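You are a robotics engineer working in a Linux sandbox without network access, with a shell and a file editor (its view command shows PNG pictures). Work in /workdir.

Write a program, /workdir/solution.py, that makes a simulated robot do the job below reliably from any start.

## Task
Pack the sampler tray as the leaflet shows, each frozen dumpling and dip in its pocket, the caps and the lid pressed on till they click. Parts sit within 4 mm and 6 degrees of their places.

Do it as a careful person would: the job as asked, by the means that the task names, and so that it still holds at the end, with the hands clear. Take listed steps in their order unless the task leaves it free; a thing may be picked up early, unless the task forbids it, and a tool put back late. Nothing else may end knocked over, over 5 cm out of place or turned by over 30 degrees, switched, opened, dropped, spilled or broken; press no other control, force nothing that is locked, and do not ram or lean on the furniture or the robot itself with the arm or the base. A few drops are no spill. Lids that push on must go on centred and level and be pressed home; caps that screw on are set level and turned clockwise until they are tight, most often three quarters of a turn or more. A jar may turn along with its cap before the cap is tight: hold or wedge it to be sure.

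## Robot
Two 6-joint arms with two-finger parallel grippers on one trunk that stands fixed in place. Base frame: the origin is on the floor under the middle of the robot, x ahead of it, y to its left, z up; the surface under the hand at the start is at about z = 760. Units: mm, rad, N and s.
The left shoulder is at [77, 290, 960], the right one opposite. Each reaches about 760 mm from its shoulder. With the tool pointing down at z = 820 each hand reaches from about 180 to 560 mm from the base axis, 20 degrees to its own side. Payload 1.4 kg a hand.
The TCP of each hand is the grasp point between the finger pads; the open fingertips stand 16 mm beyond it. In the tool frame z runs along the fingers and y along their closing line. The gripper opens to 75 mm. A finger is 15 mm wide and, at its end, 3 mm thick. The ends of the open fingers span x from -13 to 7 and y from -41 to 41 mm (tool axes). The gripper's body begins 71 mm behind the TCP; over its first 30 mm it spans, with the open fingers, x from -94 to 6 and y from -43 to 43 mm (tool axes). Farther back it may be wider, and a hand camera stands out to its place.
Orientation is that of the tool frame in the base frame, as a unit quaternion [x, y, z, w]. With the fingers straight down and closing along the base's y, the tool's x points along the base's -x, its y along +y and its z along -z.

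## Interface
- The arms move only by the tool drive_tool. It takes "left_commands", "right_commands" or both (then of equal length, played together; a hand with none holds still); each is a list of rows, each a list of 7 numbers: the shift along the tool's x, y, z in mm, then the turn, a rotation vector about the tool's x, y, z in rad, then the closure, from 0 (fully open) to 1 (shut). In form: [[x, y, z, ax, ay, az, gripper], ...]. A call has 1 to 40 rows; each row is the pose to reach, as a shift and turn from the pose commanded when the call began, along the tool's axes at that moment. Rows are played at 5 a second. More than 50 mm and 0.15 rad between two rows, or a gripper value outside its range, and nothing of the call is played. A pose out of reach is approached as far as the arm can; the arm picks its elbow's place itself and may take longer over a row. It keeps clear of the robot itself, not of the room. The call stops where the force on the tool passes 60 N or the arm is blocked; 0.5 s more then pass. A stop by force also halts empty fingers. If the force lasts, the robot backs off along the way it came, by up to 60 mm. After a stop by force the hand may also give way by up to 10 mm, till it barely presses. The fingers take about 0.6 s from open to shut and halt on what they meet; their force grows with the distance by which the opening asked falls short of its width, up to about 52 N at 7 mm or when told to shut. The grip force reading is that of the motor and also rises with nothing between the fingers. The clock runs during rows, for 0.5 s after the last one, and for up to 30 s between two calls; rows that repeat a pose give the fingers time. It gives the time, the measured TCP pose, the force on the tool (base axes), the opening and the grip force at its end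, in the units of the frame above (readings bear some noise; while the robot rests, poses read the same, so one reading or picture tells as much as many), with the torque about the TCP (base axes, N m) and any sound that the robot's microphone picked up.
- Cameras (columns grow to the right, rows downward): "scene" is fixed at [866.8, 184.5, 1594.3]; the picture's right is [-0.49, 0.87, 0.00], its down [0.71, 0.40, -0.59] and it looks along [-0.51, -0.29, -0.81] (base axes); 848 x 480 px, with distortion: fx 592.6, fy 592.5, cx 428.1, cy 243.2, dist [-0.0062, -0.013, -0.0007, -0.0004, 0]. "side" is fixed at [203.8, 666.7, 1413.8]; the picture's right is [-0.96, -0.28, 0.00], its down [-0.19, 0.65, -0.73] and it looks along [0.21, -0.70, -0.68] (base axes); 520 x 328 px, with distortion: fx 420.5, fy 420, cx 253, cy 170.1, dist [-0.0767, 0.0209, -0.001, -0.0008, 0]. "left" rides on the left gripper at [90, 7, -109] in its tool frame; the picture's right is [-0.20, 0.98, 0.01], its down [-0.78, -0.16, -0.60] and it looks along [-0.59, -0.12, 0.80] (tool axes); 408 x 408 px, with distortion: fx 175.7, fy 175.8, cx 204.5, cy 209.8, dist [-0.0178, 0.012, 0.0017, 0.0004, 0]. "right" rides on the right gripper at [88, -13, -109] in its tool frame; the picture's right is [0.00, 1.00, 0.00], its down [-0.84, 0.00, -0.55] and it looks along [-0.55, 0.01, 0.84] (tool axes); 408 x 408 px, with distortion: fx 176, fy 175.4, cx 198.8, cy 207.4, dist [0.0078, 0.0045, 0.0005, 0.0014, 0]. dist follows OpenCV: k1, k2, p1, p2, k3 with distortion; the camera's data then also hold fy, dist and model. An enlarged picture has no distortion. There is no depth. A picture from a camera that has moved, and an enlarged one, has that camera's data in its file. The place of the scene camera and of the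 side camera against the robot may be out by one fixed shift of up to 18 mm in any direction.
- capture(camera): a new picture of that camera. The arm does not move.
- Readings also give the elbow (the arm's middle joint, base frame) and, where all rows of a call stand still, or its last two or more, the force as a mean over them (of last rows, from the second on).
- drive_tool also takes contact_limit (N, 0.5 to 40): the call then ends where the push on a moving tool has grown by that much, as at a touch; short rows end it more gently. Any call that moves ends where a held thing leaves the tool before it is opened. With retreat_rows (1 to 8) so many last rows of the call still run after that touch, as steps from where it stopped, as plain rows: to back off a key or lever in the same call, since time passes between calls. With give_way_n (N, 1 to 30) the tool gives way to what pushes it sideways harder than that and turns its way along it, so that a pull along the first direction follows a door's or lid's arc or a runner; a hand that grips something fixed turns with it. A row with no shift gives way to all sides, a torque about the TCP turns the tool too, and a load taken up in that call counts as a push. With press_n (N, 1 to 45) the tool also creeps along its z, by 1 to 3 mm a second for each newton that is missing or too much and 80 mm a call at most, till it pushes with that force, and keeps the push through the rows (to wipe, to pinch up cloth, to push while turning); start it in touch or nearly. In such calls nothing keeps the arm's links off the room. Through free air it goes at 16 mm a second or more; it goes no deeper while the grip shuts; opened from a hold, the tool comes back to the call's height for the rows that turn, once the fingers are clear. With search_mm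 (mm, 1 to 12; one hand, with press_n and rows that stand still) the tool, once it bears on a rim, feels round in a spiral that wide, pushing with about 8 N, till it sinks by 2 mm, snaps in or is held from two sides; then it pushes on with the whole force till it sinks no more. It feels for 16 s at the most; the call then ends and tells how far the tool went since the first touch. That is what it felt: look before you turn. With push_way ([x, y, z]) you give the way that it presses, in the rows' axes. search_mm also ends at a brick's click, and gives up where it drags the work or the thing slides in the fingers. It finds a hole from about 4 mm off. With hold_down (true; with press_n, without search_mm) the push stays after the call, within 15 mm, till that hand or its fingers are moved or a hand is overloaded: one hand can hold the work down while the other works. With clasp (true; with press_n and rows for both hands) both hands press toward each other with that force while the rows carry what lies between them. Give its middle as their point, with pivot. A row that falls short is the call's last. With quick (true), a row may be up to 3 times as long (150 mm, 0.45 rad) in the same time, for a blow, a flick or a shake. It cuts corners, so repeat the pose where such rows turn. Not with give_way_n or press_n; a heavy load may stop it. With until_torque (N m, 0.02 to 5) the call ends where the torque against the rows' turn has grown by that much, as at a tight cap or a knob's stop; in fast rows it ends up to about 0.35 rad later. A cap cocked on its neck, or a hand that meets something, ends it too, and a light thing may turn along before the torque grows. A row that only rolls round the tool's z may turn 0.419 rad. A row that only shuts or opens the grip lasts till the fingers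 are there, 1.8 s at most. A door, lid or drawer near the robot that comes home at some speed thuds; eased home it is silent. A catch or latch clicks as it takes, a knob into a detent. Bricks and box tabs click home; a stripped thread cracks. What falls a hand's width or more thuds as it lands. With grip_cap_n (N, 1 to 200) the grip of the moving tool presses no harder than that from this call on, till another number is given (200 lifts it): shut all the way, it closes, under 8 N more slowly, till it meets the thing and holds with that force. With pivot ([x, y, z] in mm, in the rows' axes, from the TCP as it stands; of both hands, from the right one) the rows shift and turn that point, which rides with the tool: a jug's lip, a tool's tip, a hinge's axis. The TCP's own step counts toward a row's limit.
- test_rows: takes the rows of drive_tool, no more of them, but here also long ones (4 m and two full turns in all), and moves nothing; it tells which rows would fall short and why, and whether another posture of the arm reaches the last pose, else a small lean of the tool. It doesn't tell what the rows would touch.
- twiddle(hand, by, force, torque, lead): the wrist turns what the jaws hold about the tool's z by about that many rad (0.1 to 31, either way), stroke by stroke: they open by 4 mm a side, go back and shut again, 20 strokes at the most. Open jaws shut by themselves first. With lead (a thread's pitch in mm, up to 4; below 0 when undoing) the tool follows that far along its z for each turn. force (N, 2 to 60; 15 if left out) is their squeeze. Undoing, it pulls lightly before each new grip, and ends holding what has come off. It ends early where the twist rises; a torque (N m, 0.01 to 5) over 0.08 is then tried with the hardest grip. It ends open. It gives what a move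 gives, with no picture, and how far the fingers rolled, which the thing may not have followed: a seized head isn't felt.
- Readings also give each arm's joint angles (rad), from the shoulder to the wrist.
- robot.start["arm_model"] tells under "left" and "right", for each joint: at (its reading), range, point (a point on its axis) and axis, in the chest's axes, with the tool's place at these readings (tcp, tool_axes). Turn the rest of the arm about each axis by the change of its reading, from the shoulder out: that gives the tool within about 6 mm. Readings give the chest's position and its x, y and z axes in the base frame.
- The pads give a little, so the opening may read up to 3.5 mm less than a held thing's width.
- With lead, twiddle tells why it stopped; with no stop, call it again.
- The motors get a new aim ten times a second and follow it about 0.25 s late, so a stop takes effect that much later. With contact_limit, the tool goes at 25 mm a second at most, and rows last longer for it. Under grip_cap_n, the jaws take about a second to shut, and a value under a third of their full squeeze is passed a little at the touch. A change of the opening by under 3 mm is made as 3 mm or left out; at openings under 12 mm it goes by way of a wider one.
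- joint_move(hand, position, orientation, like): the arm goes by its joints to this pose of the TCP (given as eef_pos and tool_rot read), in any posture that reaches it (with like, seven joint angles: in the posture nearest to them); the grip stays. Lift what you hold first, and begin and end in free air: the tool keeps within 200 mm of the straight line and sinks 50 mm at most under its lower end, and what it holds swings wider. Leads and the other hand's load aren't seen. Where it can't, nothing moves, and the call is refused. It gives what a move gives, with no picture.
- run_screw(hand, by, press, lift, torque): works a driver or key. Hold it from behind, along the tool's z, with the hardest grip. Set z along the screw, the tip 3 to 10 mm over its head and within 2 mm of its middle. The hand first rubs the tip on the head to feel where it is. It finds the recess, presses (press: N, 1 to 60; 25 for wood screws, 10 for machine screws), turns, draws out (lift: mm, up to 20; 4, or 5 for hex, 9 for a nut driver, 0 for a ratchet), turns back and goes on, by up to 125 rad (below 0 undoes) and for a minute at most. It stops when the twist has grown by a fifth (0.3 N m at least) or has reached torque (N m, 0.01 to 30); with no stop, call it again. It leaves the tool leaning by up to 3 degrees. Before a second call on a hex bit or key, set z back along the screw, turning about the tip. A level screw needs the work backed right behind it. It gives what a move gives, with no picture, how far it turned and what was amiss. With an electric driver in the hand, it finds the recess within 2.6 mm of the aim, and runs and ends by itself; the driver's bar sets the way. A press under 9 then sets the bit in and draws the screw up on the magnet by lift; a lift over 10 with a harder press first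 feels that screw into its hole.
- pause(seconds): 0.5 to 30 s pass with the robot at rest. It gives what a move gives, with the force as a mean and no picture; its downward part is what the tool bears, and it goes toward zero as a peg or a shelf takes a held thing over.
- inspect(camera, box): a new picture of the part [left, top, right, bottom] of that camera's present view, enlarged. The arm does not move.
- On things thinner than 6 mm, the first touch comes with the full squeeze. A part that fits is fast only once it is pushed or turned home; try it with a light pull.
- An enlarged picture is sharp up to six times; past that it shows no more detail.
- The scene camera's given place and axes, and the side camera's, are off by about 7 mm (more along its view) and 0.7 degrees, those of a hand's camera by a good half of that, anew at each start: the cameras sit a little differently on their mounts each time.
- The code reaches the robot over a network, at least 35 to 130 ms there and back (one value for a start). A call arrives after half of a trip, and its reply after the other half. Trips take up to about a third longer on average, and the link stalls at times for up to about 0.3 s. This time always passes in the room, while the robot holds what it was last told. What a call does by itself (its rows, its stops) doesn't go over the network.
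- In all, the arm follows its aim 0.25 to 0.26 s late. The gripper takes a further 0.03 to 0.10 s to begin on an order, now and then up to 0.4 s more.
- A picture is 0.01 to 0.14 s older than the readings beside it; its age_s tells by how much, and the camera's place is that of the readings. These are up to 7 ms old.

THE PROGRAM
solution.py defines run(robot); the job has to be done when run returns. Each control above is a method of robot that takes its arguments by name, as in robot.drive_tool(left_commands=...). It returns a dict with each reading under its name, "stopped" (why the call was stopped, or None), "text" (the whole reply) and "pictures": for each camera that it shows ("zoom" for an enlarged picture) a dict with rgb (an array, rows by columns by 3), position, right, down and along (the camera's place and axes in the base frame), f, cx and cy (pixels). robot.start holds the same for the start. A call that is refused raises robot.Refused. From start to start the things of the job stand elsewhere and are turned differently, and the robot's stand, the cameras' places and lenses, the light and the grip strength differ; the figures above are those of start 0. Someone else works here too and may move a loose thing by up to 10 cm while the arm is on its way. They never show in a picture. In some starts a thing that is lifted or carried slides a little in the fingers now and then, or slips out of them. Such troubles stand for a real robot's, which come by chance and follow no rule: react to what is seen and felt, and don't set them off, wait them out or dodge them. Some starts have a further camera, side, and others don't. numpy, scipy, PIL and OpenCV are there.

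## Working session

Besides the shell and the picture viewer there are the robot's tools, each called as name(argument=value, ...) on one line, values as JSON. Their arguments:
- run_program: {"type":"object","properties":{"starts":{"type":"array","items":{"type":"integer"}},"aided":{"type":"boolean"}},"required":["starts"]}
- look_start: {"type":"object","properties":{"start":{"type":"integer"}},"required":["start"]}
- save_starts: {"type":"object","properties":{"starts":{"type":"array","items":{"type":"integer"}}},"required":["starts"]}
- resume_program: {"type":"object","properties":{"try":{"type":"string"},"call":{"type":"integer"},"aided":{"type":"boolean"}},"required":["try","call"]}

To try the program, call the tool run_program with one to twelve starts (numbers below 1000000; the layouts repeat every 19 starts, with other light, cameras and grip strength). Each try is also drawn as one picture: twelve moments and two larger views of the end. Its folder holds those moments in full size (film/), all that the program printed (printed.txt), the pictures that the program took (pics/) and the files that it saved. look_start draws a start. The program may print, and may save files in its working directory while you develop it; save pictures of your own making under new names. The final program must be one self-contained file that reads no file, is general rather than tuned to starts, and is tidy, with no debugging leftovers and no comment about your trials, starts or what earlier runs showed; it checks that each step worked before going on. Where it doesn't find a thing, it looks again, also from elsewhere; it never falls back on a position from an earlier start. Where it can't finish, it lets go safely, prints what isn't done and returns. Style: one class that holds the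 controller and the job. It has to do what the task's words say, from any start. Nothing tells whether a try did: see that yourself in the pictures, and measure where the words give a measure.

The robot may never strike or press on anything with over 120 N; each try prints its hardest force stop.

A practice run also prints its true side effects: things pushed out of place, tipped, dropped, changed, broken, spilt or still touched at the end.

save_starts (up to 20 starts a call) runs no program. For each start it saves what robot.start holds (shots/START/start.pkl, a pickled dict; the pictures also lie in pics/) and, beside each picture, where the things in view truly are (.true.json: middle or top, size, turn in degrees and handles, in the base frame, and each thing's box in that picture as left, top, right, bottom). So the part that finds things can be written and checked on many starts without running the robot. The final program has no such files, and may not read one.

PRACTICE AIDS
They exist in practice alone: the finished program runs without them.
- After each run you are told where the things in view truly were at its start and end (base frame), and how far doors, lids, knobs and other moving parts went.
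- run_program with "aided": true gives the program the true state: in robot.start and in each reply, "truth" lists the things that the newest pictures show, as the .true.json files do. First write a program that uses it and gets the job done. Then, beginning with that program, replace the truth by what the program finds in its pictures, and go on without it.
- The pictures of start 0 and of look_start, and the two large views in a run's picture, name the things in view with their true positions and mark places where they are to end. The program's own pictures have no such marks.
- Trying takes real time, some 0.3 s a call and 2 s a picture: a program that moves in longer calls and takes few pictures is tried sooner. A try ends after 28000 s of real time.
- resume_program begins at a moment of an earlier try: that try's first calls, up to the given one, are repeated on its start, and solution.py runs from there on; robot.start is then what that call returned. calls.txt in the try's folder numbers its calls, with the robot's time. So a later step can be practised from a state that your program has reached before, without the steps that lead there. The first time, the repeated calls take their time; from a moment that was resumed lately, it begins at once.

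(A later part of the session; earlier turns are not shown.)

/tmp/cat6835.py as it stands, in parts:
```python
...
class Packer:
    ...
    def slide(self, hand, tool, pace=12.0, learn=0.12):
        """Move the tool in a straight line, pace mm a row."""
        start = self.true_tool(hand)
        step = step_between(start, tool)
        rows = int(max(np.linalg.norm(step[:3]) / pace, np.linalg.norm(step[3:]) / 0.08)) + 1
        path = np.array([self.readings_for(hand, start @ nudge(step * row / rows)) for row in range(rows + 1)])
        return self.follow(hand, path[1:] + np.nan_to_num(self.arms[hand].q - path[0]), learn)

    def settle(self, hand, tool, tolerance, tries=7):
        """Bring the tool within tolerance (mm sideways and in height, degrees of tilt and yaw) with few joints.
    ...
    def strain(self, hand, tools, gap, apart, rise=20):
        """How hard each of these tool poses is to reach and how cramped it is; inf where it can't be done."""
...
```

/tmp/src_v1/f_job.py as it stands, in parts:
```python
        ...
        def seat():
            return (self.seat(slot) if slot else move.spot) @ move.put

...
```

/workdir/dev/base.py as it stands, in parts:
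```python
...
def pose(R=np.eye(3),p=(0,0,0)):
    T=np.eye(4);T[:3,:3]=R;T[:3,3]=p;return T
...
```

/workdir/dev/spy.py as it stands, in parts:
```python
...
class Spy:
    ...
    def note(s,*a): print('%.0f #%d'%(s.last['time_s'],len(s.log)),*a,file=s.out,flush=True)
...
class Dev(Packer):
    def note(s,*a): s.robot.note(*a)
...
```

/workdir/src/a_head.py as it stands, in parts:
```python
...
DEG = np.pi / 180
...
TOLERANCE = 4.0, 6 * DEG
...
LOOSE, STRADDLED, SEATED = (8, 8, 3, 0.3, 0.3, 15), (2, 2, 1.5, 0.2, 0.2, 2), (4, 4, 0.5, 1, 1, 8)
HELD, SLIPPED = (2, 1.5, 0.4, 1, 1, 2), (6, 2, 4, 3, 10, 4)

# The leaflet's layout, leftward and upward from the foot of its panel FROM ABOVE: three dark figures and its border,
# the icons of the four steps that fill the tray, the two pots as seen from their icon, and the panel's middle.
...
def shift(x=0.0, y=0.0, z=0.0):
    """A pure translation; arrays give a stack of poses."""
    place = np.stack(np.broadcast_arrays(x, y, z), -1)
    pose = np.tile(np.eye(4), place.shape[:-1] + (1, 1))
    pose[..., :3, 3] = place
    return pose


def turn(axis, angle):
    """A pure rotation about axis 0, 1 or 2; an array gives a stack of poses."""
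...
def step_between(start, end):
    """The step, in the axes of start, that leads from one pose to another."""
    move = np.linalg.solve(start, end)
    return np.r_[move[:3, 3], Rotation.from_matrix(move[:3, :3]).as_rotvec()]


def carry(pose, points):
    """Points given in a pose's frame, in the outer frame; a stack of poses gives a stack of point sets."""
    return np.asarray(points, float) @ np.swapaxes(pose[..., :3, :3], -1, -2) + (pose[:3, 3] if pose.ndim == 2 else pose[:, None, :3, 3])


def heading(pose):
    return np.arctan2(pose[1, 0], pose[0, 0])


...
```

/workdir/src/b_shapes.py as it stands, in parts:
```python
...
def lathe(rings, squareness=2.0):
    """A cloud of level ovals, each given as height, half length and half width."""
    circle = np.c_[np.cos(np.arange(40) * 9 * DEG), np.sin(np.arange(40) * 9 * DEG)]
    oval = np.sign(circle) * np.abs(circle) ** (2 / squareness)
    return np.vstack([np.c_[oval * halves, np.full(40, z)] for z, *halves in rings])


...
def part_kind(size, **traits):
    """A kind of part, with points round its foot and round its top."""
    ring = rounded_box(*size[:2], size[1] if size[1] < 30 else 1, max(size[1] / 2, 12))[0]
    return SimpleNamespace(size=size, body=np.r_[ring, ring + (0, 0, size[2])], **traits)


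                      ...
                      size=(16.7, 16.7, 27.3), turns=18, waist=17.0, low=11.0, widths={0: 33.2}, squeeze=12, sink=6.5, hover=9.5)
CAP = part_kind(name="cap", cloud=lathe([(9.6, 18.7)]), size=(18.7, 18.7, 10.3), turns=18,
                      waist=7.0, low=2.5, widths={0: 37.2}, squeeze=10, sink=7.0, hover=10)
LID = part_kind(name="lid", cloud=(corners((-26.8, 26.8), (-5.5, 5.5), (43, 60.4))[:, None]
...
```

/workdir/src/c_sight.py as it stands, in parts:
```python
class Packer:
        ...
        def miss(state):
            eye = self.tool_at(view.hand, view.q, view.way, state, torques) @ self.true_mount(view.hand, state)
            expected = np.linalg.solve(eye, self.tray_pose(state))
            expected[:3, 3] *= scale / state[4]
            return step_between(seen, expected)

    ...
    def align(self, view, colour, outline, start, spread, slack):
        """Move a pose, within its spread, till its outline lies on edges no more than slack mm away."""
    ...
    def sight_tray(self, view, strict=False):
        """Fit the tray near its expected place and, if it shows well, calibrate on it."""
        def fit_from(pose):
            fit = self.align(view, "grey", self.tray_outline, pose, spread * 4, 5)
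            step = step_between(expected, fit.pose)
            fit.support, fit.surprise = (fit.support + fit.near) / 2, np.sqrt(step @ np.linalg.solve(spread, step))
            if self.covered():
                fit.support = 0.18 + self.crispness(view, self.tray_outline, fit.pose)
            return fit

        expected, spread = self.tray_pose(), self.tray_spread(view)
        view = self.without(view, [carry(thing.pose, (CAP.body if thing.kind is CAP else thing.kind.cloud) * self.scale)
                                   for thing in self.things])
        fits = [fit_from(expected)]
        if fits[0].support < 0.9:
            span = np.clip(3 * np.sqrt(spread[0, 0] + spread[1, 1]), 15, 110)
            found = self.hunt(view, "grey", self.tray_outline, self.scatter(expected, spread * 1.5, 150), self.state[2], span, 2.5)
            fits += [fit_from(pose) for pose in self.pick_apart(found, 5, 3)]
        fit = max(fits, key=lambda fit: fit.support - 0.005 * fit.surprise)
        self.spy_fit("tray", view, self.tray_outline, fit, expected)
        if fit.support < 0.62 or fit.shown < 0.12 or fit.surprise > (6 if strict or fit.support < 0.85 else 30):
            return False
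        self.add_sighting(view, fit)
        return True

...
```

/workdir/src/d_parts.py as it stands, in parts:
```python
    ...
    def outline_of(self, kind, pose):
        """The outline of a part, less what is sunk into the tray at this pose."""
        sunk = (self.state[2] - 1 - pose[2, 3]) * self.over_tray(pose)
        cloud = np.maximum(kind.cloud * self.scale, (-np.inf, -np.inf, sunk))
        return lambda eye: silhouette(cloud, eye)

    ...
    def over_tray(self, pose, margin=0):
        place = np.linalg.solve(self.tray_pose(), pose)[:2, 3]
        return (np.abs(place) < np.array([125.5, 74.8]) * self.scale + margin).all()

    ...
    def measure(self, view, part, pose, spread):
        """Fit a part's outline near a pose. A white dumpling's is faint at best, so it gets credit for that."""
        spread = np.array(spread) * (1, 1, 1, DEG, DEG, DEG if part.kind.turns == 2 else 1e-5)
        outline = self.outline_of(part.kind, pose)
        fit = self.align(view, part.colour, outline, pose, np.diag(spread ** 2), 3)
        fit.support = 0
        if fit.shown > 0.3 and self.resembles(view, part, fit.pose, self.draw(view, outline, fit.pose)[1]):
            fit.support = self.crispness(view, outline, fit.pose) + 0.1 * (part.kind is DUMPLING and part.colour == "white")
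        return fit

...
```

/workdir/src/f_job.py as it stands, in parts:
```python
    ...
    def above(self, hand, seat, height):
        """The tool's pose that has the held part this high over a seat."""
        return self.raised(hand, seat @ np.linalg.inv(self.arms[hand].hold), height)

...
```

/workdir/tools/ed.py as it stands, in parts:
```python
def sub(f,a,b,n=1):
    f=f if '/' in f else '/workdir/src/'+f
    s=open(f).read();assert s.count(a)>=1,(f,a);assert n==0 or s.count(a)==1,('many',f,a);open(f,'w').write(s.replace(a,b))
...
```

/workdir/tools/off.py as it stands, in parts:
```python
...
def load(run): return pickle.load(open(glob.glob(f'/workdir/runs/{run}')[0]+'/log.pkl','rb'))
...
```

```bash
cd /workdir && cat src/f_job.py
```

```text
    # Handling

    def close_up(self, hand, part, pose, margin):
        return self.look(hand, carry(pose, part.kind.cloud * self.scale), margin)

    def forget(self, thing):
        """Give up what is known of a part's place, so that it is looked for anew."""
        self.things = [other for other in self.things if other is not thing]
        self.last_seen = thing.pose[:3, 3]

    def confirm(self, hand, thing, between_fingers):
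        """Look whether a part still lies about where it did, and note its place."""
        view = self.close_up(hand, thing, thing.pose, 45)
        fit = self.refind(view, thing, thing.pose, STRADDLED if between_fingers else LOOSE)
        if fit.support < (0.35 if between_fingers else LIKELY):
            self.forget(thing)
            return False
        thing.pose = self.level(view, thing, fit.pose)
        return True

    def approach(self, move):
        """Bring the open fingers down round a part, with an eye on it; False if they don't get there."""
        hand, thing, grasp = move.hand, move.thing, move.grasp
        top = thing.kind.size[2] - thing.kind.low + 4
        self.travel(hand, self.raised(hand, thing.pose @ grasp.tool, top + 35))
        for stage, height in enumerate((top, 0, 0, 0, 0)):
            if not self.confirm(hand, thing, stage > 1):
                return False
            tool = self.raised(hand, thing.pose @ grasp.tool, height)
            if np.linalg.norm(step_between(self.true_tool(hand), tool)[:3]) < 2 + 0.8 * stage:
                return True
            self.slide(hand, tool)
            if not self.settle(hand, tool, (2, 3, 3, 3) if height else (1.3, 1, 2, 1.5)):
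                return False
        return False

    def pick_up(self, move):
        """Grip a part and lift it; False if it isn't in the fingers then."""
        hand, thing, grasp = move.hand, move.thing, move.grasp
        arm, kind = self.arms[hand], thing.kind
        thing.pose = thing.pose @ move.take
        for gap in np.minimum(grasp.width + np.array([20, 16, 13, 10]), 75):
            if self.room(carry(thing.pose @ grasp.tool, hand_points(gap)[0]), self.solids(thing)).min() > 2:
                break
        arm.closure = 1 - gap / 75
        if not self.approach(move):
            return False
        self.set_fingers(hand, 0, grip_cap_n=kind.squeeze)
        hold = np.linalg.solve(self.true_tool(hand), thing.pose)
        self.note("gripped", arm.gap, grasp.width, step_between(np.linalg.inv(grasp.tool), hold))
        if abs(arm.gap + 1 - grasp.width) > 4:
            self.set_fingers(hand, gap)
            return False
        arm.load, arm.hold, arm.width, arm.source = thing, hold, grasp.width, thing.pose
        self.rise(hand)
        if self.feel_load(hand):
            self.measure_load(hand, self.close_up(hand, thing, thing.pose, 45))
        return bool(arm.load)

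    def feel_load(self, hand):
        """Whether the part is still in the fingers; if not, it counts as lost here."""
        arm = self.arms[hand]
        if arm.gap < arm.width - 6 or "left the tool" in str(self.reply.get("stopped")):
            self.note("lost", arm.gap)
            self.forget(arm.load)
            arm.load = None
        return bool(arm.load)

    def measure_load(self, hand, view):
        """Note how the part sits in the fingers."""
        arm = self.arms[hand]
        tool = view.eye @ np.linalg.inv(self.true_mount(hand, self.state))
        fit = self.measure(view, arm.load, tool @ arm.hold, HELD)
        if fit.support < SURE:
            slid = self.refind(view, arm.load, tool @ arm.hold, SLIPPED)
            fit = slid if slid.support > fit.support + 0.15 else fit
        if fit.support > 0.4:
            arm.hold = np.linalg.solve(tool, fit.pose)
            arm.load.pose = self.true_tool(hand) @ arm.hold

    def watch_tray(self, view):
        """Renew the tray's place from a close view; False if it isn't about where it was."""
        for doubt in (0.7, 7):
            self.loosen_tray(doubt)
            if self.sight_tray(view, strict=doubt < 1):
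                return True
        return False

    def above(self, hand, seat, height):
        """The tool's pose that has the held part this high over a seat."""
        return self.raised(hand, seat @ np.linalg.inv(self.arms[hand].hold), height)

    def lower(self, hand, seat, tolerance):
        """Let the held part sink from just above a seat; True if it goes all the way."""
        arm = self.arms[hand]
        kind = arm.load.kind
        if not self.settle(hand, self.above(hand, seat, kind.hover), tolerance):
            return False
        for depth in (0, 2, 5):
            self.slide(hand, shift(z=-depth) @ seat @ np.linalg.inv(arm.hold), 4, learn=0)
            miss = step_between(seat, arm.load.pose)
            self.note("lower", depth, miss / (1, 1, 1, DEG, DEG, DEG), self.reply[hand + "_wrist_force"], arm.gap)
            if miss[2] < 2:
                break
        return miss[2] < 0.65 * kind.sink and np.linalg.norm(miss[:2]) < 2.2

    def let_go(self, hand):
        """Take the pressure off, so that the fingertips drag nothing along, open them and lift the hand."""
        arm = self.arms[hand]
        thing, arm.load = arm.load, None
        thing.pose = shift(*thing.pose[:3, 3]) @ turn(2, heading(thing.pose))
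        self.play(hand, [shift(z=1.5) @ link_poses(hand, arm.q + arm.lags.mean(0))[-1]])
        self.note("eased", step_between(thing.pose, self.true_tool(hand) @ arm.hold) / (1, 1, 1, DEG, DEG, DEG))
        self.set_fingers(hand, min(arm.width + 12, 75))
        self.rise(hand)

    def lay_aside(self, hand, spot):
        """Set the held part down on a free spot."""
        self.travel(hand, self.above(hand, spot, 50))
        if self.feel_load(hand):
            self.slide(hand, self.above(hand, spot, 10))
            self.lower(hand, shift(z=-1.5) @ spot, (3, 3, 3, 3))
            self.let_go(hand)

    def bring(self, move):
        """Take the held part into its slot, with an eye on it and on the tray; False if it doesn't get there."""
        hand, thing = move.hand, move.thing
        height, doubtful = 50, True
        for _ in range(8):
            seat = self.seat(move.slot) @ move.put
            if not np.isfinite(self.readings_for(hand, self.above(hand, seat, 50))).all():
                break
            (self.travel if height == 50 else self.slide)(hand, self.above(hand, seat, height))
            if not self.feel_load(hand):
                break
            view = self.close_up(hand, thing, thing.pose, 85)
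            if not self.watch_tray(view) and doubtful:
                self.rise(hand)
                self.find_tray(hand, 50)
                height, doubtful = 50, np.linalg.norm((self.seat(move.slot) - seat)[:2, 3]) > 5
                continue
            self.measure_load(hand, view)
            seat = self.seat(move.slot) @ move.put
            if height < 50 and self.lower(hand, seat, (0.6, 1.5, 2, 0.25 if thing.kind is LID else 1.5)):
                return self.feel_load(hand)
            height = thing.kind.hover + 1 if np.linalg.norm((thing.pose - seat)[:2, 3]) < 8 else 50
        return False

    def check_slot(self, hand, slot, limit):
        """Measure the part in a slot, in doubt from three sides; True if it is within this share of the tolerance."""
        misses, self.last_seen = [], self.seat(slot)[:3, 3]
        for side in (0, 1, -1):
            if side:
                self.face(hand, self.body_of(slot.kind, self.seat(slot)), self.last_seen + (-50, 60 * side, 210))
            view = self.close_up(hand, slot, self.seat(slot), 70)
            self.watch_tray(view)
            fit = self.refind(view, slot, self.seat(slot), SEATED)
            self.note("check", slot.colour, slot.kind.name, round(fit.support, 2), step_between(self.seat(slot), fit.pose) / (1, 1, 1, DEG, DEG, DEG))
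            if fit.support > LIKELY:
                misses.append(step_between(self.seat(slot), fit.pose))
                miss = np.median(misses, axis=0)
                if max(np.linalg.norm(miss[:2]) / TOLERANCE[0], abs(miss[5]) / TOLERANCE[1]) < limit - 0.12 * (side > -1):
                    slot.lies = shift(*slot.place * self.scale) @ nudge(miss)
                    return True
        slot.lies = None
        if misses:
            pose = self.seat(slot) @ nudge(np.median(misses, axis=0) * (1, 1, 1, 0, 0, 1))
            self.things.append(SimpleNamespace(kind=slot.kind, colour=slot.colour, pose=pose))
        return False

    def fill(self, slot):
        """Move a part toward a slot; False on a setback."""
        move = self.plan(slot)
        hand, clicks = move.hand, self.clicks
        self.spy_move(move)
        if not self.pick_up(move):
            return False
        if not move.slot:
            self.lay_aside(hand, move.spot @ move.put)
            return True
        if not self.bring(move):
            return False
        self.let_go(hand)
        self.forget(move.thing)
        slot.lies, slot.clicked = np.linalg.solve(self.tray_pose(), move.thing.pose), self.clicks > clicks
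        return slot.clicked or self.check_slot(hand, slot, 0.83)

    def press(self, slot):
        """Push a cap or the lid down at its middle with the shut fingertips; True if it clicks."""
        def aim(force):
            wrench = np.r_[-force * tool[2, :3], 0, 0, 0]
            q = self.readings_for(hand, np.linalg.solve(self.arms[hand].trim, shift(z=-0.25 * force) @ tool))
            return link_poses(hand, q + wrench @ arm_jacobian(hand, q) / JOINT_STIFFNESS)[-1]

        top = carry(self.tray_pose() @ slot.lies, (0, 0, slot.kind.size[2] * self.scale))
        yaws, pitches = np.array(list(product(range(-90, 91, 10), range(8, 45, 4)))).T * DEG
        tools = hand_pose(top, yaws, pitches) @ shift(-4.5, 0, -16)
        costs = {hand: self.strain(hand, tools, 0, None) + 2 * pitches ** 2 + self.readings_for(hand, tools)[:, 5] ** 2
                 for hand in SIDE}
        hand = min(SIDE, key=lambda hand: np.nanmin(np.r_[costs[hand], np.inf]))
        tool, clicks, tray = tools[np.nanargmin(costs[hand])], self.clicks, self.tray_pose()
        self.travel(hand, self.raised(hand, tool, 25))
        self.watch_tray(self.close_up(hand, slot, self.seat(slot), 85))
        tool = self.tray_pose() @ np.linalg.solve(tray, tool)
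        self.set_fingers(hand, 0, grip_cap_n=20)
        self.slide(hand, shift(z=5) @ tool)
        self.settle(hand, shift(z=5) @ tool, (1, 1.5, 2, 3))
        self.slide(hand, shift(z=-2) @ tool, learn=0)
        for force in range(6, 49, 6):
            moved = self.play(hand, [aim(force - 3), aim(force), aim(force)])
            slot.clicked = self.clicks > clicks
            self.note("press", force, self.true_tool(hand)[:3, 3] - tool[:3, 3], self.reply[hand + "_wrist_force"], slot.clicked)
            if slot.clicked or not moved:
                break
        if moved:
            self.play(hand, [aim(less) for less in np.linspace(force, 0, 6)[1:]])
        self.slide(hand, self.raised(hand, tool, 25), learn=0)
        self.set_fingers(hand, 75)
        if not slot.clicked:
            self.check_slot(hand, slot, 0.83 * (1 - self.setbacks % 2))  # every second time, it is set on anew
        return slot.clicked

    def withdraw(self):
        """Put back what a hand still holds and lift the hand clear."""
        arm = self.arms[self.busy]
        self.rise(self.busy)
        if arm.load:
            self.lay_aside(self.busy, arm.source)

    # The job

    def sight_fingers(self, hand):
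        """Measure where the fingertips are against the hand's camera, before a background that shows them."""
        shifts = ARM_STATE[hand].start + np.arange(18, 21)
        for y, pitch in product((130, 280), (0.85, 0.25, 0.55)):
            self.travel(hand, hand_pose((360, y * SIDE[hand], 1000), 0, pitch))
            tool = self.true_tool(hand)
            view = self.look(hand, carry(tool, np.vstack(FINGERS)), 14)
            fit = self.fit_fingers(view, tool)
            self.spy_fit("fingers", view, line_outline(FINGERS), fit, tool)
            if fit.support > 0.85:
                self.state[shifts] += step_between(fit.pose, tool)[:3]
                self.spread[shifts, shifts] = np.array([0.3, 0.2, 0.4]) ** 2
                return

    def find_tray(self, hand, doubt):
        """Find the tray from above, near its last place or else anywhere."""
        if doubt:
            self.loosen_tray(doubt)
        for y, yaw in product((130, 0, 250), (0, -0.5, 0.5)):
            self.travel(hand, hand_pose((320, y * SIDE[hand], 1010), yaw * SIDE[hand], 0.25))
            if doubt < 100 and self.sight_tray(self.look(hand, self.tray_points(), 40)):
                return
            if self.search_tray(self.look(hand, corners((350, 680), (-450, 250), [self.table]))):
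                return
        raise RuntimeError("the sampler tray was not found")

    def calibrate_arm(self, hand):
        """Look at the tray from all round till the arm's errors are known."""
        good = 0
        for _ in range(16):
            eye = self.state[:3] + self.random.uniform((-260, -70, 140), (-60, 280, 270)) * (1, SIDE[hand], 1)
            good += self.sight_tray(self.face(hand, self.tray_points(), eye + (0, 0, 60 * (good < 2)), 15, ease=-10))
            if good == 8:
                return
        raise RuntimeError(f"the {hand} arm could not be calibrated")

    def prepare(self):
        """Calibrate both arms, read the leaflet and find all parts."""
        self.sight_fingers("left")
        self.sight_fingers("right")
        self.find_tray("right", 300)
        self.find_tray("left", 0)
        self.find_leaflet("left")
        self.calibrate_arm("left")
        self.read_leaflet("left")
        self.calibrate_arm("right")
        self.survey(self.state[:3] - (80, 0, 0), 3)
        self.last_seen = np.median([self.state[:3]] + [thing.pose[:3, 3] for thing in self.things], axis=0)
        self.search()
        self.worktop = Delaunay(np.vstack([self.body_of(thing.kind, thing.pose) for thing in self.things])[:, :2])
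        self.steel = Delaunay(np.vstack([self.body_of(DUMPLING, thing.pose @ np.diag([0.6, 0.6, 0, 1]))
                                         for thing in self.things if thing.kind is DUMPLING])[:, :2])

    def check_filling(self):
        """Look the packed parts over from above; those that don't lie well count as loose again."""
        hand = "right" if self.state[1] < 0 else "left"
        self.loosen_tray(2)
        if not self.sight_tray(self.face(hand, self.tray_points(), self.state[:3] + (-60, 0, 240))):
            self.find_tray(hand, 50)
            return False
        packed = [slot for slot in self.slots if slot.lies is not None and slot.kind is not LID]
        uppermost = {tuple(slot.place[:2]): slot for slot in packed}.values()
        return all([self.check_slot(hand, slot, 0.93) for slot in uppermost if not slot.clicked])

    def advance(self, slot):
        """Take one step toward having a slot filled and, if it has to click, pressed home; False on a setback."""
        if slot.lies is not None:
            return self.press(slot)
        self.search()
        if (slot.kind is LID or self.setbacks == 3) and not self.covered() and not self.check_filling():
            return False
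        return self.fill(slot)

    def undone(self):
        return [slot for slot in self.slots if slot.lies is None or (slot.kind.name in ("cap", "lid") and not slot.clicked)]

    def work(self):
        """Go through the leaflet's steps in their order."""
        for _ in range(50):
            undone = self.undone()
            if not undone or self.setbacks > PATIENCE:
                return
            if not self.advance(undone[0]):
                self.setbacks += 1
                self.withdraw()
            elif len(self.undone()) < len(undone):
                self.setbacks = 0

    def pack(self):
        """Do the whole job, or as much of it as can be done."""
        try:
            self.prepare()
            self.work()
        except (RuntimeError, self.robot.Refused) as trouble:
            print("Stopped:", trouble)
        self.withdraw()
        self.park(self.busy)
        for slot in self.undone():
            print(f"Not done: {slot.colour} {slot.kind.name}")
```

```bash
cd /workdir && cat dev/spy.py dev/full.py tools/mk.sh tools/off.py tools/ed.py tools/n.sh tools/vw.py
```

```text
import pickle, traceback, sys
PATIENCE=3
np.set_printoptions(precision=2,suppress=True,linewidth=200)
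class Spy:
    def __init__(s,robot): s.r=robot;s.start=robot.start;s.Refused=robot.Refused;s.log=[];s.snaps={};s.tag=None;s.truth=robot.start.get('truth');s.out=open('notes.txt','w');s.last=robot.start
    def note(s,*a): print('%.0f #%d'%(s.last['time_s'],len(s.log)),*a,file=s.out,flush=True)
    def __getattr__(s,name):
        def call(**kw):
            r=getattr(s.r,name)(**kw)
            if 'truth' in r: s.truth=r['truth']
            if name in('inspect','capture'): s.log.append(dict(kind='pic',c=kw['camera'],pic=list(r['pictures'].values())[0],tag=s.tag,truth=r.get('truth'),state=s.P.state.copy()))
            else:
                s.last=r;s.log.append(dict(kind='move',kw=kw,r={k:v for k,v in r.items() if k not in('pictures','truth')}))
                odd=[l for l in r['text'].split('\n') if not l.startswith(('time_s','chest','left_','right_','left joints','right joints'))]
                if odd or r['stopped']: s.note('TEXT',r['stopped'],odd,[k for k in r if not k.startswith(('time_s','chest','left','right','text','stopped','truth','pictures'))])
            return r
        return call
    def save(s): pickle.dump(dict(log=s.log,start=s.start,snaps=s.snaps),open('log.pkl','wb'))
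def dbg_img(v): return np.ascontiguousarray(((v.rgb[...,::-1]/255)**.8*255).astype(np.uint8))
def dbg_over(im,v,outline,pose,col=(0,0,255)):
    _,px,n=Packer.draw(v,outline,pose)
    for a,b in zip(np.clip(px,-999,9999),n): cv2.line(im,tuple(np.int32(a*16)),tuple(np.int32((a+1.5*b)*16)),col,1,cv2.LINE_AA,4)
    return im
def st(a,b): return step_between(a,b)/[1,1,1,DEG,DEG,DEG]
def resumed(robot,run,call,cls=None):
    L=pickle.load(open(f'/workdir/runs/{run}/log.pkl','rb'));S=Spy(robot);S.start=L['start'];P=S.P=(cls or Packer)(S)
    for e in L['log'][:call]:
        if e['kind']=='pic': P.state=e['state'];continue
        for h in SIDE:
            if h+'_commands' in e['kw']: a=P.arms[h];r=e['kw'][h+'_commands'][-1];a.aim=a.aim@nudge(r[:6]);a.closure=r[6]
        P.take_readings(e['r'])
    return S,P,L

class Dev(Packer):
    def note(s,*a): s.robot.note(*a)
    def truth(s,part,pose):
        nm={'dumpling':part.colour+' dumpling','pot':part.colour+' dip','cap':'pot cap','lid':'sampler lid'}[part.kind.name]
        T=[t for t in s.robot.truth or [] if 'tilt' in t]
        for t in T:
            if 'black' in t['name']: s.tt=t
        L=[t for t in T if nm in t['name']]
        if not L or not hasattr(s,'tt'): return ''
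        tp=lambda t:np.r_[np.array(t['centre'][:2])-s.tt['centre'][:2]+s.state[:2],s.table+t['foot_top_z'][0]-s.tt['foot_top_z'][0]]
        t=min(L,key=lambda t:np.linalg.norm(tp(t)-pose[:3,3]))
        return 'fit-true %s yaw %.0f tilt %s'%((pose[:3,3]-tp(t)).round(1),((heading(pose)/DEG-t['yaw']+90)%180-90)*(part.kind.turns==2),t['tilt'])
    def spy_fit(s,tag,view,outline,fit,start,extra=''):
        cv2.imwrite('v%04d_%s.jpg'%(len(s.robot.log),tag),dbg_over(dbg_img(view),view,outline,fit.pose))
        s.note('   ',tag,'sup %.2f shown %.2f sur %.1f'%(fit.support,fit.shown,fit.surprise),st(start,fit.pose).round(1),extra)
    def develop(s,c,p):
        v=super().develop(c,p);s.robot.log[-1].update(eye=v.eye,clear=np.packbits(v.clear>.5),fits=[]);v.n=len(s.robot.log)-1;return v
    def keep(s,who,view,part,pose,fit):
        s.robot.log[view.n]['fits'].append(dict(who=who,kind=part.kind.name,colour=part.colour,start=pose,pose=fit.pose,support=fit.support,score=getattr(fit,'merit',0)))
        if who!='gather' or fit.merit>.62: s.spy_fit(who+'_'+part.colour+part.kind.name,view,s.outline_of(part.kind,pose),fit,pose,'sc %.2f '%getattr(fit,'merit',0)+s.truth(part,fit.pose))
    def refind(s,view,part,pose,*a):
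        f=super().refind(view,part,pose,*a);s.keep(sys._getframe(1).f_code.co_name,view,part,pose,f);return f
    def measure(s,view,part,pose,*a):
        f=super().measure(view,part,pose,*a);who=sys._getframe(1).f_code.co_name
        if who=='measure_load': s.keep('held',view,part,pose,f)
        return f
    def settle(s,hand,tool,*a):
        n=len(s.robot.log);r=super().settle(hand,tool,*a);s.note('    settle',len(s.robot.log)-n,st(tool,s.true_tool(hand)).round(1),'' if r else 'FAR');return r
    def snapshot(s):
        s.robot.snaps[len(s.robot.log)]=pickle.dumps({k:v for k,v in vars(s).items() if k not in('robot','lenses','reply')})
    def advance(s,slot): s.snapshot();s.robot.save();s.note('STEP',s.slots.index(slot) if 0 else [x is slot for x in s.slots].index(True),slot.colour,slot.kind.name);r=super().advance(slot);r or s.note('SETBACK');return r
    def spy_move(s,m):
        e=Rotation.from_matrix((m.grasp.tool@FINGERS_DOWN)[:3,:3]).as_euler('ZXY',degrees=True)
        s.note('MOVE',m.hand,m.thing.pose[:3,3].round(),'yaw %.0f lean %.0f pitch %.0f cost %.1f'%(e[0],e[1],-e[2],m.cost),'to slot' if m.slot else 'RELAY %s'%m.spot[:3,3].round())
def restored(robot,run,call):
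    L=pickle.load(open(f'/workdir/runs/{run}/log.pkl','rb'));S=Spy(robot);S.start=L['start'];P=S.P=Dev(S);vars(P).update(pickle.loads(L['snaps'][call]))
    for t in P.things+P.slots: t.kind={k.name:k for k in(DUMPLING,POT,CAP,LID)}[t.kind.name]
    S.log=L['log'][:call];S.snaps={k:v for k,v in L['snaps'].items() if k<=call};P.take_readings([e for e in S.log if e['kind']=='move'][-1]['r'])
    return S,P
def run(robot):
    S=Spy(robot);P=S.P=Dev(S)
    try: P.pack()
    except Exception: S.note(traceback.format_exc());print('crashed',traceback.format_exc()[-300:])
    finally: P.snapshot();S.save()
cd /workdir; if [ "$1" = final ]; then cat src/*.py > solution.py; else cat src/[a-y]_*.py dev/spy.py dev/$1.py > solution.py; fi; python -c "import solution"
import sys,glob,pickle,time,os
os.environ['OMP_NUM_THREADS']='1';os.environ['OPENBLAS_NUM_THREADS']='1'
sys.path[:0]=['/workdir/tools']
from mont import mont
for f in sorted(glob.glob('/workdir/src/[a-y]_*.py')): SRC=globals().get('SRC','')+open(f).read()
open('/tmp/cat%d.py'%os.getpid(),'w').write(SRC)
exec(compile(SRC,'/tmp/cat%d.py'%os.getpid(),'exec'))
cv2.setNumThreads(1)
np.set_printoptions(precision=2,suppress=True,linewidth=170)
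def load(run): return pickle.load(open(glob.glob(f'/workdir/runs/{run}')[0]+'/log.pkl','rb'))
def pics(L,tag=None,c=None): return [e for e in L['log'] if e['kind']=='pic' and tag in(None,e['tag']) and c in(None,e['c'])]
def show(ims,cols,name='a',scale=1,labels=None): cv2.imwrite(f'/workdir/view/{name}.png',mont(ims,cols,scale,labels))
def img(v,g=.7): return np.ascontiguousarray(((v.rgb[...,::-1]/255)**g*255*(.8+.2*v.clear[...,None])).astype(np.uint8))
def over(im,P,v,outline,pose,col=(0,0,255)):
    _,px,n=P.draw(v,outline,pose)
    for a,b in zip(np.clip(px,-999,9999),n): cv2.line(im,tuple(np.int32(a*16)),tuple(np.int32((a+1.5*b)*16)),col,1,cv2.LINE_AA,4)
    return im
def replay(L,P):
    for e in L['log']:
        if e['kind']=='move': P.take_readings(e['r'])
        else: yield e,P.develop(e['c'],e['pic'])
def calibrated(run,tags=None):
    """Packer with final calibration, views with eyes refined on the tray, truth mapped into its frame."""
    L=load('006_start'+run);P=Packer(SimpleNamespace(start=L['start']));P.state,P.spread=pickle.load(open(f'/workdir/runs/006_start{run}/state.pkl','rb'));V=[]
    for e,v in replay(L,P):
        if tags and e['tag'] not in tags: continue
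        v.tag=e['tag'];v.c=e['c'];v.good=False
        if v.hand:
            f=P.align(v,'grey',P.tray_outline,P.tray_pose(),P.tray_spread(v),3)
            if f.support>.7 and f.shown>.3: v.eye=P.tray_pose()@np.linalg.solve(f.pose,v.eye);v.good=True
        V.append(v)
    T=[t for t in L['start']['truth'] if 'tilt' in t];tr=[t for t in T if 'black' in t['name']][0]
    for t in T: t['pose']=shift(*(np.array(t['centre'][:2])-tr['centre'][:2]+P.state[:2]),P.table+t['foot_top_z'][0]-tr['foot_top_z'][0])@turn(2,t['yaw']*DEG)
    return P,V,T
def crop(v,X,size=300,m=1.25):
    px=project(v,X);c=(px.min(0)+px.max(0))/2;r=np.ptp(px,axis=0).max()/2*m;k=size/2/r
    A=np.array([[k,0,size/2-k*c[0]],[0,k,size/2-k*c[1]]])
    return SimpleNamespace(**{**vars(v),'rgb':np.clip(cv2.warpAffine(v.rgb,A,(size,size),flags=cv2.INTER_CUBIC),0,255),'clear':cv2.warpAffine(v.clear,A,(size,size)),'tints':cv2.warpAffine(v.tints,A,(size,size)),'f':v.f*k,'centre':A@[*v.centre,1],'guides':{}})
RUNS='20 22 24 26 27 28 29 31 32 34 37'.split()
def cached(r):
    s,V,T=pickle.load(open(f'/tmp/views{r}.pkl','rb'));P=Packer.__new__(Packer);P.state=s;P.random=np.random.default_rng(0);P.things=[]
    return P,[SimpleNamespace(**{**v,**{k:np.float32(v[k]) for k in('rgb','tints','clear')}}) for v in V],T
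def grey(g,k): return cv2.cvtColor(np.uint8(np.clip(128+(g-np.median(g))*k,0,255)),cv2.COLOR_GRAY2BGR)
KINDS={k.name:k for k in(DUMPLING,POT,CAP,LID)}
def views(run,want=None):
    L=load(run);P=Packer(SimpleNamespace(start=L['start']));P.note=lambda*a:0;P.spy_fit=lambda*a:0;P.L=L
    for n,e in enumerate(L['log']):
        if e['kind']=='move': P.take_readings(e['r']) if 'left_eef_pos' in e['r'] else 0
        elif want is None or want(n+1,e): P.state=e['state'];v=P.develop(e['c'],e['pic']);v.eye=e['eye'].copy();v.n=n+1;yield P,e,v
def sub(f,a,b,n=1):
    f=f if '/' in f else '/workdir/src/'+f
    s=open(f).read();assert s.count(a)>=1,(f,a);assert n==0 or s.count(a)==1,('many',f,a);open(f,'w').write(s.replace(a,b))
def between(f,a,z,b):
    f=f if '/' in f else '/workdir/src/'+f
    s=open(f).read();i=s.index(a);j=s.index(z,i+1) if z else len(s);open(f,'w').write(s[:i]+b+s[j:])
awk -v a=$2 -v b=$3 '{n=substr($2,2)+0} n>=a&&n<=b' /workdir/runs/$1/notes.txt | cut -d' ' -f2- | grep -E "${4:-.}" | tr -s ' ' | cut -c1-${5:-150}
from off import *
fs=[]
for a in sys.argv[1:]:
    if '_start' in a: run=a;continue
    n,_,k=a.partition(':');lo,_,hi=n.partition('-')
    for i in range(int(lo),int(hi or lo)+1): fs+=sorted(glob.glob(f'/workdir/runs/{run}/v{i:04d}_*{k}*.jpg'))
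show([cv2.imread(f) for f in fs],4,'a',1,[os.path.basename(f)[1:-4] for f in fs]);print(len(fs))
```

```bash
cd /workdir && cat tools/t_cap2.py tools/t_cap3.py tools/mkparts.py tools/t_conf.py tools/t_low.py; ls runs | tail -30; df -h . | tail -1
```

```text
from t_conf import *
from scipy.optimize import minimize
C=[]
for SET in('017','016'):
  os.environ['SET']=SET
  for who in('confirm','check_slot','locate'):
    for P,c,v,part in cases(who,1,'cap'):
        if c['true'] is not None and c.get('tilt',0)<2 and np.linalg.norm((c['true']-c['fit']['pose'])[:3,3])<5 and c['fit']['support']>.6: C.append((c['state'],crop(v,P.body_of(CAP,c['fit']['pose']),240,1.7),c['fit']['pose'],who,c['true'],c['fit']['start']))
print(len(C))
def hull(p): return lathe([(0,19.05+p[0]),(5.8,19.05+p[4]),(9.4+p[1],19+p[2]),(10.2+p[1],18.2+p[3])])
def cost(p,out=0,zs=.3):
    CAP.cloud=hull(p) if len(p) else lathe([(9.6,18.7)]);S=[]
    for i,(st,v,pose,who,true,start) in enumerate(C):
        P.state=st;ray=(v.eye-pose)[:3,3]
        if not out and who=='locate': continue
        f=P.refind(v,part,start) if out else P.measure(v,part,shift(*(pose[:3,3]+ray*(true-pose)[2,3]/ray[2])),(3,3,zs,.3,.3,1));d=(f.pose-true)[:3,3];u=unit(ray[:2]);S.append([f.support,d[:2]@u,d[0]*u[1]-d[1]*u[0],d[2]])
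    S=np.array(S)
    if out:
        for w in('confirm','check_slot','locate'): A=S[[c[3]==w for c in C]];print(w,len(A),A.mean(0),A.std(0),np.percentile(A[:,0],[0,10]),np.abs(A[:,3]).max().round(1))
    return -S[:,0].mean()
cost([],1);cost(np.zeros(5),1);r=minimize(cost,np.zeros(5),method='Nelder-Mead',options=dict(initial_simplex=np.r_[np.zeros((1,5)),.3*np.eye(5)],maxfev=70));print(r.x,r.fun);cost(r.x,1)
from off import *
import re
CAP.cloud=lathe([(0,18.9),(5.8,19.03),(9.35,18.97),(10.15,18.3)]);R=[]
for d in sorted(glob.glob('/workdir/runs/%s*'%sys.argv[1])):
    run=os.path.basename(d);W={};first=0;last=0
    for l in open(d+'/notes.txt'):
        if ' STEP ' in l: first=l.split()[-1]=='cap'
        if 'held_' in l: last=int(l.split()[1][1:])
        m=re.match(r'\d+ #(\d+) lower 0 \[(.*?)\]',l)
        if m and first: W[last]=np.array(m[2].split(),float);first=0
    for P,e,v in views(run,lambda n,e:n in W):
        f=e['fits'][0];T=e['truth'];b=f['pose'];tr=[t for t in T if 'black' in t['name']][0];P.state=[x for x in P.L['log'][v.n:] if x['kind']=='pic'][0]['state']
        cap=max([t for t in T if 'pot cap' in t['name']],key=lambda t:t['centre'][2]);pot=min([t for t in T if 'dip' in t['name']],key=lambda t:np.linalg.norm(np.subtract(t['centre'],cap['centre'])))
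        seat=min([carry(P.tray_pose(),np.array((*a,-6.5+13.6))*P.scale) for a in ROUND_POCKETS],key=lambda s:np.linalg.norm(s-b[:3,3]));true=np.subtract(cap['centre'],pot['centre']);Rz=turn(2,heading(b))[:3,:3]
        part=SimpleNamespace(kind=CAP,colour='white');P.things=[];g=P.refind(v,part,b,(4,4,4,1,3,1))
        r=np.r_[W[v.n][:3],(true-carry(b,(0,0,5.1))+seat)@Rz,cap['tilt'],(true-carry(g.pose,(0,0,5.1))+seat)@Rz,np.arccos(g.pose[2,2])/DEG,g.support];R.append(r)
        print(run[9:],v.n,'miss',r[:3].round(1),'true-old',r[3:7].round(1),'true-new',r[7:].round(1),'el %.0f'%(np.arcsin(unit((v.eye-b)[:3,3])[2])/DEG))
print(np.mean(R,0),np.std(R,0),sep='\n')
from off import *
# cache of all part fits of a run set:  python mkparts.py PREFIX kinds
C=[]
Packer.true_tool0=Packer.true_tool
for d in sorted(glob.glob('/workdir/runs/%s*'%sys.argv[1])):
    run=os.path.basename(d);tt=None
    for P,e,v in views(run,lambda n,e:any(f['kind'] in sys.argv[2:] and f['who']!='gather' for f in e.get('fits',[]))):
        f=[f for f in e['fits'] if f['kind'] in sys.argv[2:]][0];nm={'dumpling':f['colour']+' dumpling','pot':f['colour']+' dip','cap':'pot cap','lid':'sampler lid'}[f['kind']]
        for x in P.L['log'][:v.n][::-1]:
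            T=[t for t in x.get('truth') or [] if 'black' in t['name']]
            if T: tt=T[0];break
        A=[(shift(*(np.array(t['centre'][:2])-tt['centre'][:2]+P.state[:2]),P.table+t['foot_top_z'][0]-tt['foot_top_z'][0])@turn(2,t['yaw']*DEG),t['tilt']) for t in e['truth'] or [] if nm in t['name'] and 'tilt' in t]
        t=min(A,key=lambda a:np.linalg.norm((a[0]-f['pose'])[:3,3]),default=(None,0))
        C.append(dict(run=run,n=v.n,pic=e['pic'],eye=e['eye'],clear=e['clear'],state=e['state'],neutral=P.neutral(v.rgb,P.neutral(P.lenses[v.hand].rgb)),fit=f,true=t[0],tilt=t[1],all=[a[0] for a in A],tool=e['eye']@np.linalg.inv(P.true_mount(v.hand,P.state))))
pickle.dump(C,open('/tmp/parts%s.pkl'%sys.argv[1],'wb'));print(len(C))
from off import *
def cases(who,step=1,kind=None):
    C=[c for c in pickle.load(open('/tmp/parts%s.pkl'%os.environ.get('SET','017'),'rb')) if c['fit']['who']==who and kind in(None,c['fit']['kind'])]
    P=Packer.__new__(Packer);P.random=np.random.default_rng(0);P.things=[];P.slots=[]
    for c in C[::step]:
        P.state=c['state'];v=P.as_view(c['pic']);v.eye=c['eye'];v.clear=np.float32(np.unpackbits(c['clear'])[:v.rgb[...,0].size].reshape(v.rgb.shape[:2]));v.tints=P.tints(v.rgb,c['neutral'])
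        yield P,c,v,SimpleNamespace(kind=KINDS[c['fit']['kind']],colour=c['fit']['colour'])
if __name__=='__main__':
    R={};rng=np.random.default_rng(0)
    for P,c,v,part in cases(sys.argv[1],int(sys.argv[2])):
        if c['true'] is None or np.linalg.norm((c['true']-c['fit']['start'])[:3,3])>20: continue
        f=P.refind(v,part,c['fit']['start']);a=rng.uniform(0,6.28);g=P.refind(v,part,shift(32*np.cos(a),32*np.sin(a))@c['fit']['start'])
        real=min(np.linalg.norm((g.pose-t)[:2,3]) for t in c['all']+[f.pose])<10
        R.setdefault(part.colour[0]+part.kind.name,[]).append([f.support,f.score,g.support*(not real),g.score*(not real)*(g.support>0),c['n'],int(c['run'][9:])])
    for k,r in R.items():
        r=np.array(r);print(k,len(r),'sup',np.percentile(r[:,0],[0,5,50]),'sc',np.percentile(r[:,1],[0,5,50]),'| false sup',np.percentile(r[:,2],[50,95,100]),'sc',np.percentile(r[:,3],[50,95,100]),r[np.argsort(r[:,1])[:3],4:].astype(int).tolist())
from off import *
import re
rows={}
for d in sorted(glob.glob('/workdir/runs/%s*'%sys.argv[1])):
    run=os.path.basename(d);W={};first=0
    for l in open(d+'/notes.txt'):
        if ' STEP ' in l: kind=l.split()[-1];first=1
        if 'RELAY' in l: first=0
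        m=re.match(r'\d+ #(\d+) lower 0 \[(.*?)\]',l)
        if m and first: W[int(m[1])]=kind,np.array(m[2].split(),float);first=0
    L=load(run);P=Packer(SimpleNamespace(start=L['start']))
    for n,e in enumerate(L['log']):
        if e['kind']!='move': continue
        h='left' if 'left_commands' in e['kw'] else 'right';a=P.arms[h];q0=a.q;w0=a.way;a.aim=a.aim@nudge(e['kw'][h+'_commands'][-1][:6]);P.take_readings(e['r'])
        if e['r']['stopped'] or 'out of reach' in e['r']['text']: a.aim=link_poses(h,a.q)[-1]
        if n+1 in W:
            k,m=W[n+1];rows.setdefault(k,[]).append(np.r_[m[:3],m[4],(a.q-q0)[1:4]/DEG,(joints_for(h,a.aim)-a.q)[1:4]/DEG])
            if k=='cap': print(run[9:],n+1,rows[k][-1].round(2),'q3 %.0f'%(a.q[2]/DEG))
for k,r in rows.items(): r=np.array(r);print(k,len(r),'\n ',r.mean(0),'\n ',r.std(0))
012_start32
012_start37
013_start32
014_start48
014_start53
014_start55
014_start56
015_start55
016_start19
016_start20
016_start24
016_start26
016_start31
016_start33
016_start48
016_start53
016_start55
016_start56
017_start11
017_start13
017_start2
017_start20
017_start24
017_start26
017_start3
017_start48
017_start53
017_start6
017_start8
017_start9
/dev/vda        252G   10G   72G  13% /
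```

View /workdir/start0/pics/000_scene.png

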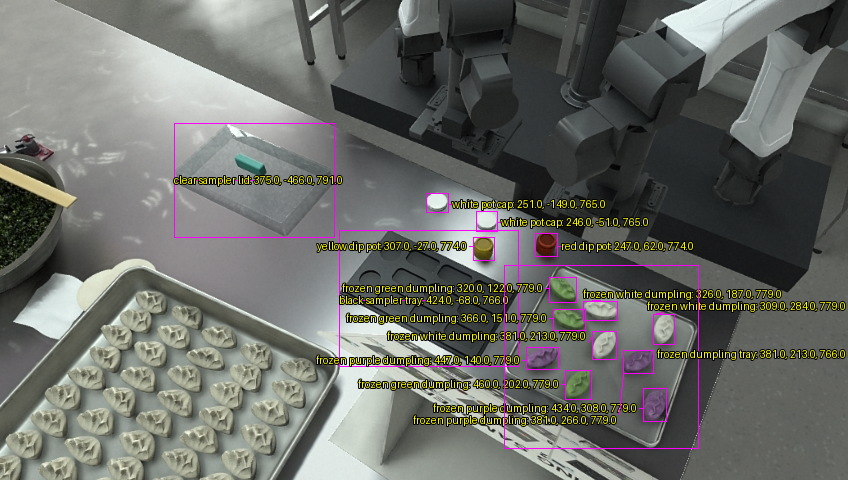

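```bash
cd /workdir && cp -r src /tmp/src_v5 && cd tools && cat > /tmp/e1.py <<'EOF'
import sys;sys.path[:0]=['/workdir/tools']
from ed import *
sub('b_shapes.py','''CAP = part_kind(name="cap", cloud=lathe([(9.6, 18.7)]), size=(18.7, 18.7, 10.3), turns=18,
                      waist=7.0, low=2.5, widths={0: 37.2}, squeeze=10, sink=7.0, hover=10)''',
'''CAP = part_kind(name="cap", cloud=lathe([(0, 18.75), (5.8, 18.88), (9.35, 18.82), (10.15, 18.15)]), size=(18.7, 18.7, 10.3),
                      turns=18, waist=7.0, low=2.5, widths={0: 37.2}, squeeze=14, sink=7.0, hover=12)''')
sub('c_sight.py','''[carry(thing.pose, (CAP.body if thing.kind is CAP else thing.kind.cloud) * self.scale)
                                   for thing in self.things])''','''[carry(thing.pose, thing.kind.cloud * self.scale) for thing in self.things])''')
sub('d_parts.py','''        """The outline of a part, less what is sunk into the tray at this pose."""
        sunk = (self.state[2] - 1 - pose[2, 3]) * self.over_tray(pose)
''','''        """The outline of a part, less what is sunk into the tray; of a cap on the table only the top stands out."""
        sunk = (self.state[2] - 1 - pose[2, 3]) if self.over_tray(pose) else 9.3 * (kind is CAP and pose[2, 3] < self.table + 20)
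''')
sub('d_parts.py','''        outline = self.outline_of(part.kind, pose)
        fit = self.align(view, part.colour, outline, pose, np.diag(spread ** 2), 3)
''','''        if part.kind is CAP and self.over_tray(pose):
            spread = np.maximum(spread, COCKED)
        outline = self.outline_of(part.kind, pose)
        fit = self.align(view, part.colour, outline, pose, np.diag(spread ** 2), 3)
''')
sub('a_head.py','''(6, 2, 4, 3, 10, 4)
''','''(6, 2, 4, 3, 10, 4)
COCKED = (2, 2, 2, 3 * DEG, 3 * DEG, 0)
''')
sub('f_job.py','''    def lower(self, hand, seat, tolerance):
        """Let the held part sink from just above a seat; True if it goes all the way."""
        arm = self.arms[hand]
        kind = arm.load.kind
        if not self.settle(hand, self.above(hand, seat, kind.hover), tolerance):
            return False
''','''    def hook(self, hand, seat):
        """Tip the held cap, let its low side down beside the pot and draw it to the pot's wall, which centres the two."""
        arm = self.arms[hand]
        tool = seat @ np.linalg.inv(arm.hold)
        sides = shift(*seat[:3, 3]) @ turn(2, heading(tool) + np.arange(4) * np.pi / 2)
        ways = np.array([sides @ shift(beside, 0, height) @ turn(1, 12 * DEG) @ np.linalg.solve(sides, tool[None])
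                         for beside, height in ((4, 13), (4, 6.7), (-1.5, 6.4), (-1, 3.5))])
        side = np.argmin(self.strain(hand, ways[1], arm.gap, arm.load, 7) + (0, 1, 0.2, 1))
        self.note("hook", side)
        for stage, tool in enumerate(ways[:, side]):
            self.slide(hand, tool, 4, learn=0)
            self.note("hook", step_between(sides[side], arm.load.pose)[:3], self.reply[hand + "_wrist_force"])
            if stage < 2 and not self.settle(hand, tool, (0.9, 0.9, 3, 5), 4 - stage):
                return False
        return True

    def lower(self, hand, seat, tolerance):
        """Let the held part sink from just above a seat; True if it goes all the way."""
        arm = self.arms[hand]
        kind = arm.load.kind
        on_pot = kind is CAP and self.over_tray(seat)
        if not (self.hook(hand, seat) if on_pot else self.settle(hand, self.above(hand, seat, kind.hover), tolerance)):
            return False
''')
sub('f_job.py','''                if max(np.linalg.norm(miss[:2]) / TOLERANCE[0], abs(miss[5]) / TOLERANCE[1]) < limit''','''                if max(np.linalg.norm(miss.reshape(2, 3), axis=1) / TOLERANCE) < limit''')
EOF
python /tmp/e1.py; cat t_cap.py | head -30; sed -i 's/^CAP.cloud=.*;R=\[\]/R=[]/; s/g=P.refind(v,part,b,(4,4,4,1,3,1))/g=P.refind(v,part,b,HELD)/' t_cap3.py; python t_cap3.py 017 | cut -c1-150
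```

```text
from t_conf import *
ims=[];lab=[]
for who,want in(('confirm',[('26',556),('13',482),('8',None)]),('held',[('26',559),('13',485)]),('check_slot',[('2',None)])):
    for P,c,v,part in cases(who,1,'cap'):
        for w in want:
            if c['run'][9:]==w[0] and w[1] in(None,c['n']):
                want.remove(w);cv=crop(v,P.body_of(CAP,c['fit']['pose']),520,1.15);im=img(cv,1);im=cv2.normalize(im,None,0,255,cv2.NORM_MINMAX);ims.append(im);lab.append('%s %s %d'%(who,w[0],c['n']))
show(ims,3,'a',1,lab)
13 455 miss [1.4 0.3 5.8] true-old [ 2.3 -0.5  0.2  0. ] true-new [ 1.8 -0.4  0.4  0.7  0.9] el 43
13 489 miss [2.3 1.3 5.4] true-old [0.4 0.1 0.2 0. ] true-new [0.4 0.2 0.1 0.5 0.9] el 49
13 574 miss [0.6 1.1 1.5] true-old [-1.  -0.2 -0.4  0. ] true-new [-1.4 -0.1 -0.1  0.4  0.9] el 48
2 568 miss [ 0.1 -0.1  1.7] true-old [-1.5 -1.1 -0.8  0. ] true-new [-1.9 -1.1 -0.5  1.   0.8] el 48
2 605 miss [1.6 0.7 5.5] true-old [ 2.   0.1 -0.9  0. ] true-new [ 1.5  0.2 -0.6  0.8  0.9] el 49
20 478 miss [0.4 0.2 1. ] true-old [-1.1  0.6  0.5  1. ] true-new [-0.6  0.9  0.7  0.8  0.8] el 34
20 514 miss [ 2.9 -0.7  1.1] true-old [-3.5 -0.2  2.   0. ] true-new [-0.3 -0.1  0.3  0.8  0.9] el 40
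24 500 miss [ 3.5 -0.8  2.2] true-old [-4.5  1.5  2.   0. ] true-new [-3.1  0.6  1.8  0.3  0.9] el 24
24 583 miss [ 2.1 -0.   3.8] true-old [-3.9  0.8  1.   0. ] true-new [-2.6  0.6  1.   0.6  0.9] el 23
24 713 miss [ 5.1 -1.2  0.4] true-old [-3.9 -0.5  0.9  1. ] true-new [-1.5 -0.7  0.6  0.5  0.9] el 23
24 780 miss [0.5 1.2 3.9] true-old [ 0.3 -0.7 -0.4  1. ] true-new [-0.2 -0.1  0.1  0.1  0.8] el 21
26 563 miss [ 2.5 -0.7  5.2] true-old [ 3.  -0.  -1.8  4. ] true-new [ 0.  -0.2 -1.   4.7  0.9] el 37
3 575 miss [0.5 0.5 3.3] true-old [-0.3 -0.4  0.7  0. ] true-new [-0.5 -0.3  0.6  1.   0.9] el 45
3 620 miss [ 0.  -0.3  1.5] true-old [-0.8  1.1  1.3  1. ] true-new [-0.7  1.1  0.9  0.8  1. ] el 51
53 522 miss [ 4.  -0.2  6.5] true-old [ 2.7  0.8 -0.3  3. ] true-new [ 0.7 -0.9  0.1  3.2  0.9] el 28
6 570 miss [0.3 0.8 2.5] true-old [-0.9  0.9  0.4  2. ] true-new [-0.3  1.2  0.3  1.1  0.9] el 48
6 608 miss [-0.  -0.4  1.4] true-old [-0.1 -0.5  0.4  1. ] true-new [ 0.9 -0.2 -0.1  1.2  1. ] el 49
8 458 miss [-0.6 -0.3  1.2] true-old [ 1.5  0.6 -0.1  0. ] true-new [ 1.4  0.7 -0.3  1.3  0.9] el 45
8 492 miss [ 0.8 -2.1  5.5] true-old [-0.7 -0.9  0.2  1. ] true-new [-0.9 -0.9  0.1  0.3  1. ] el 55
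[ 1.48 -0.05  3.12 -0.53  0.09  0.25  0.79 -0.37  0.01  0.23  1.06  0.9 ]
[1.51 0.84 1.94 2.2  0.71 0.93 1.1  1.31 0.66 0.62 1.06 0.05]
```

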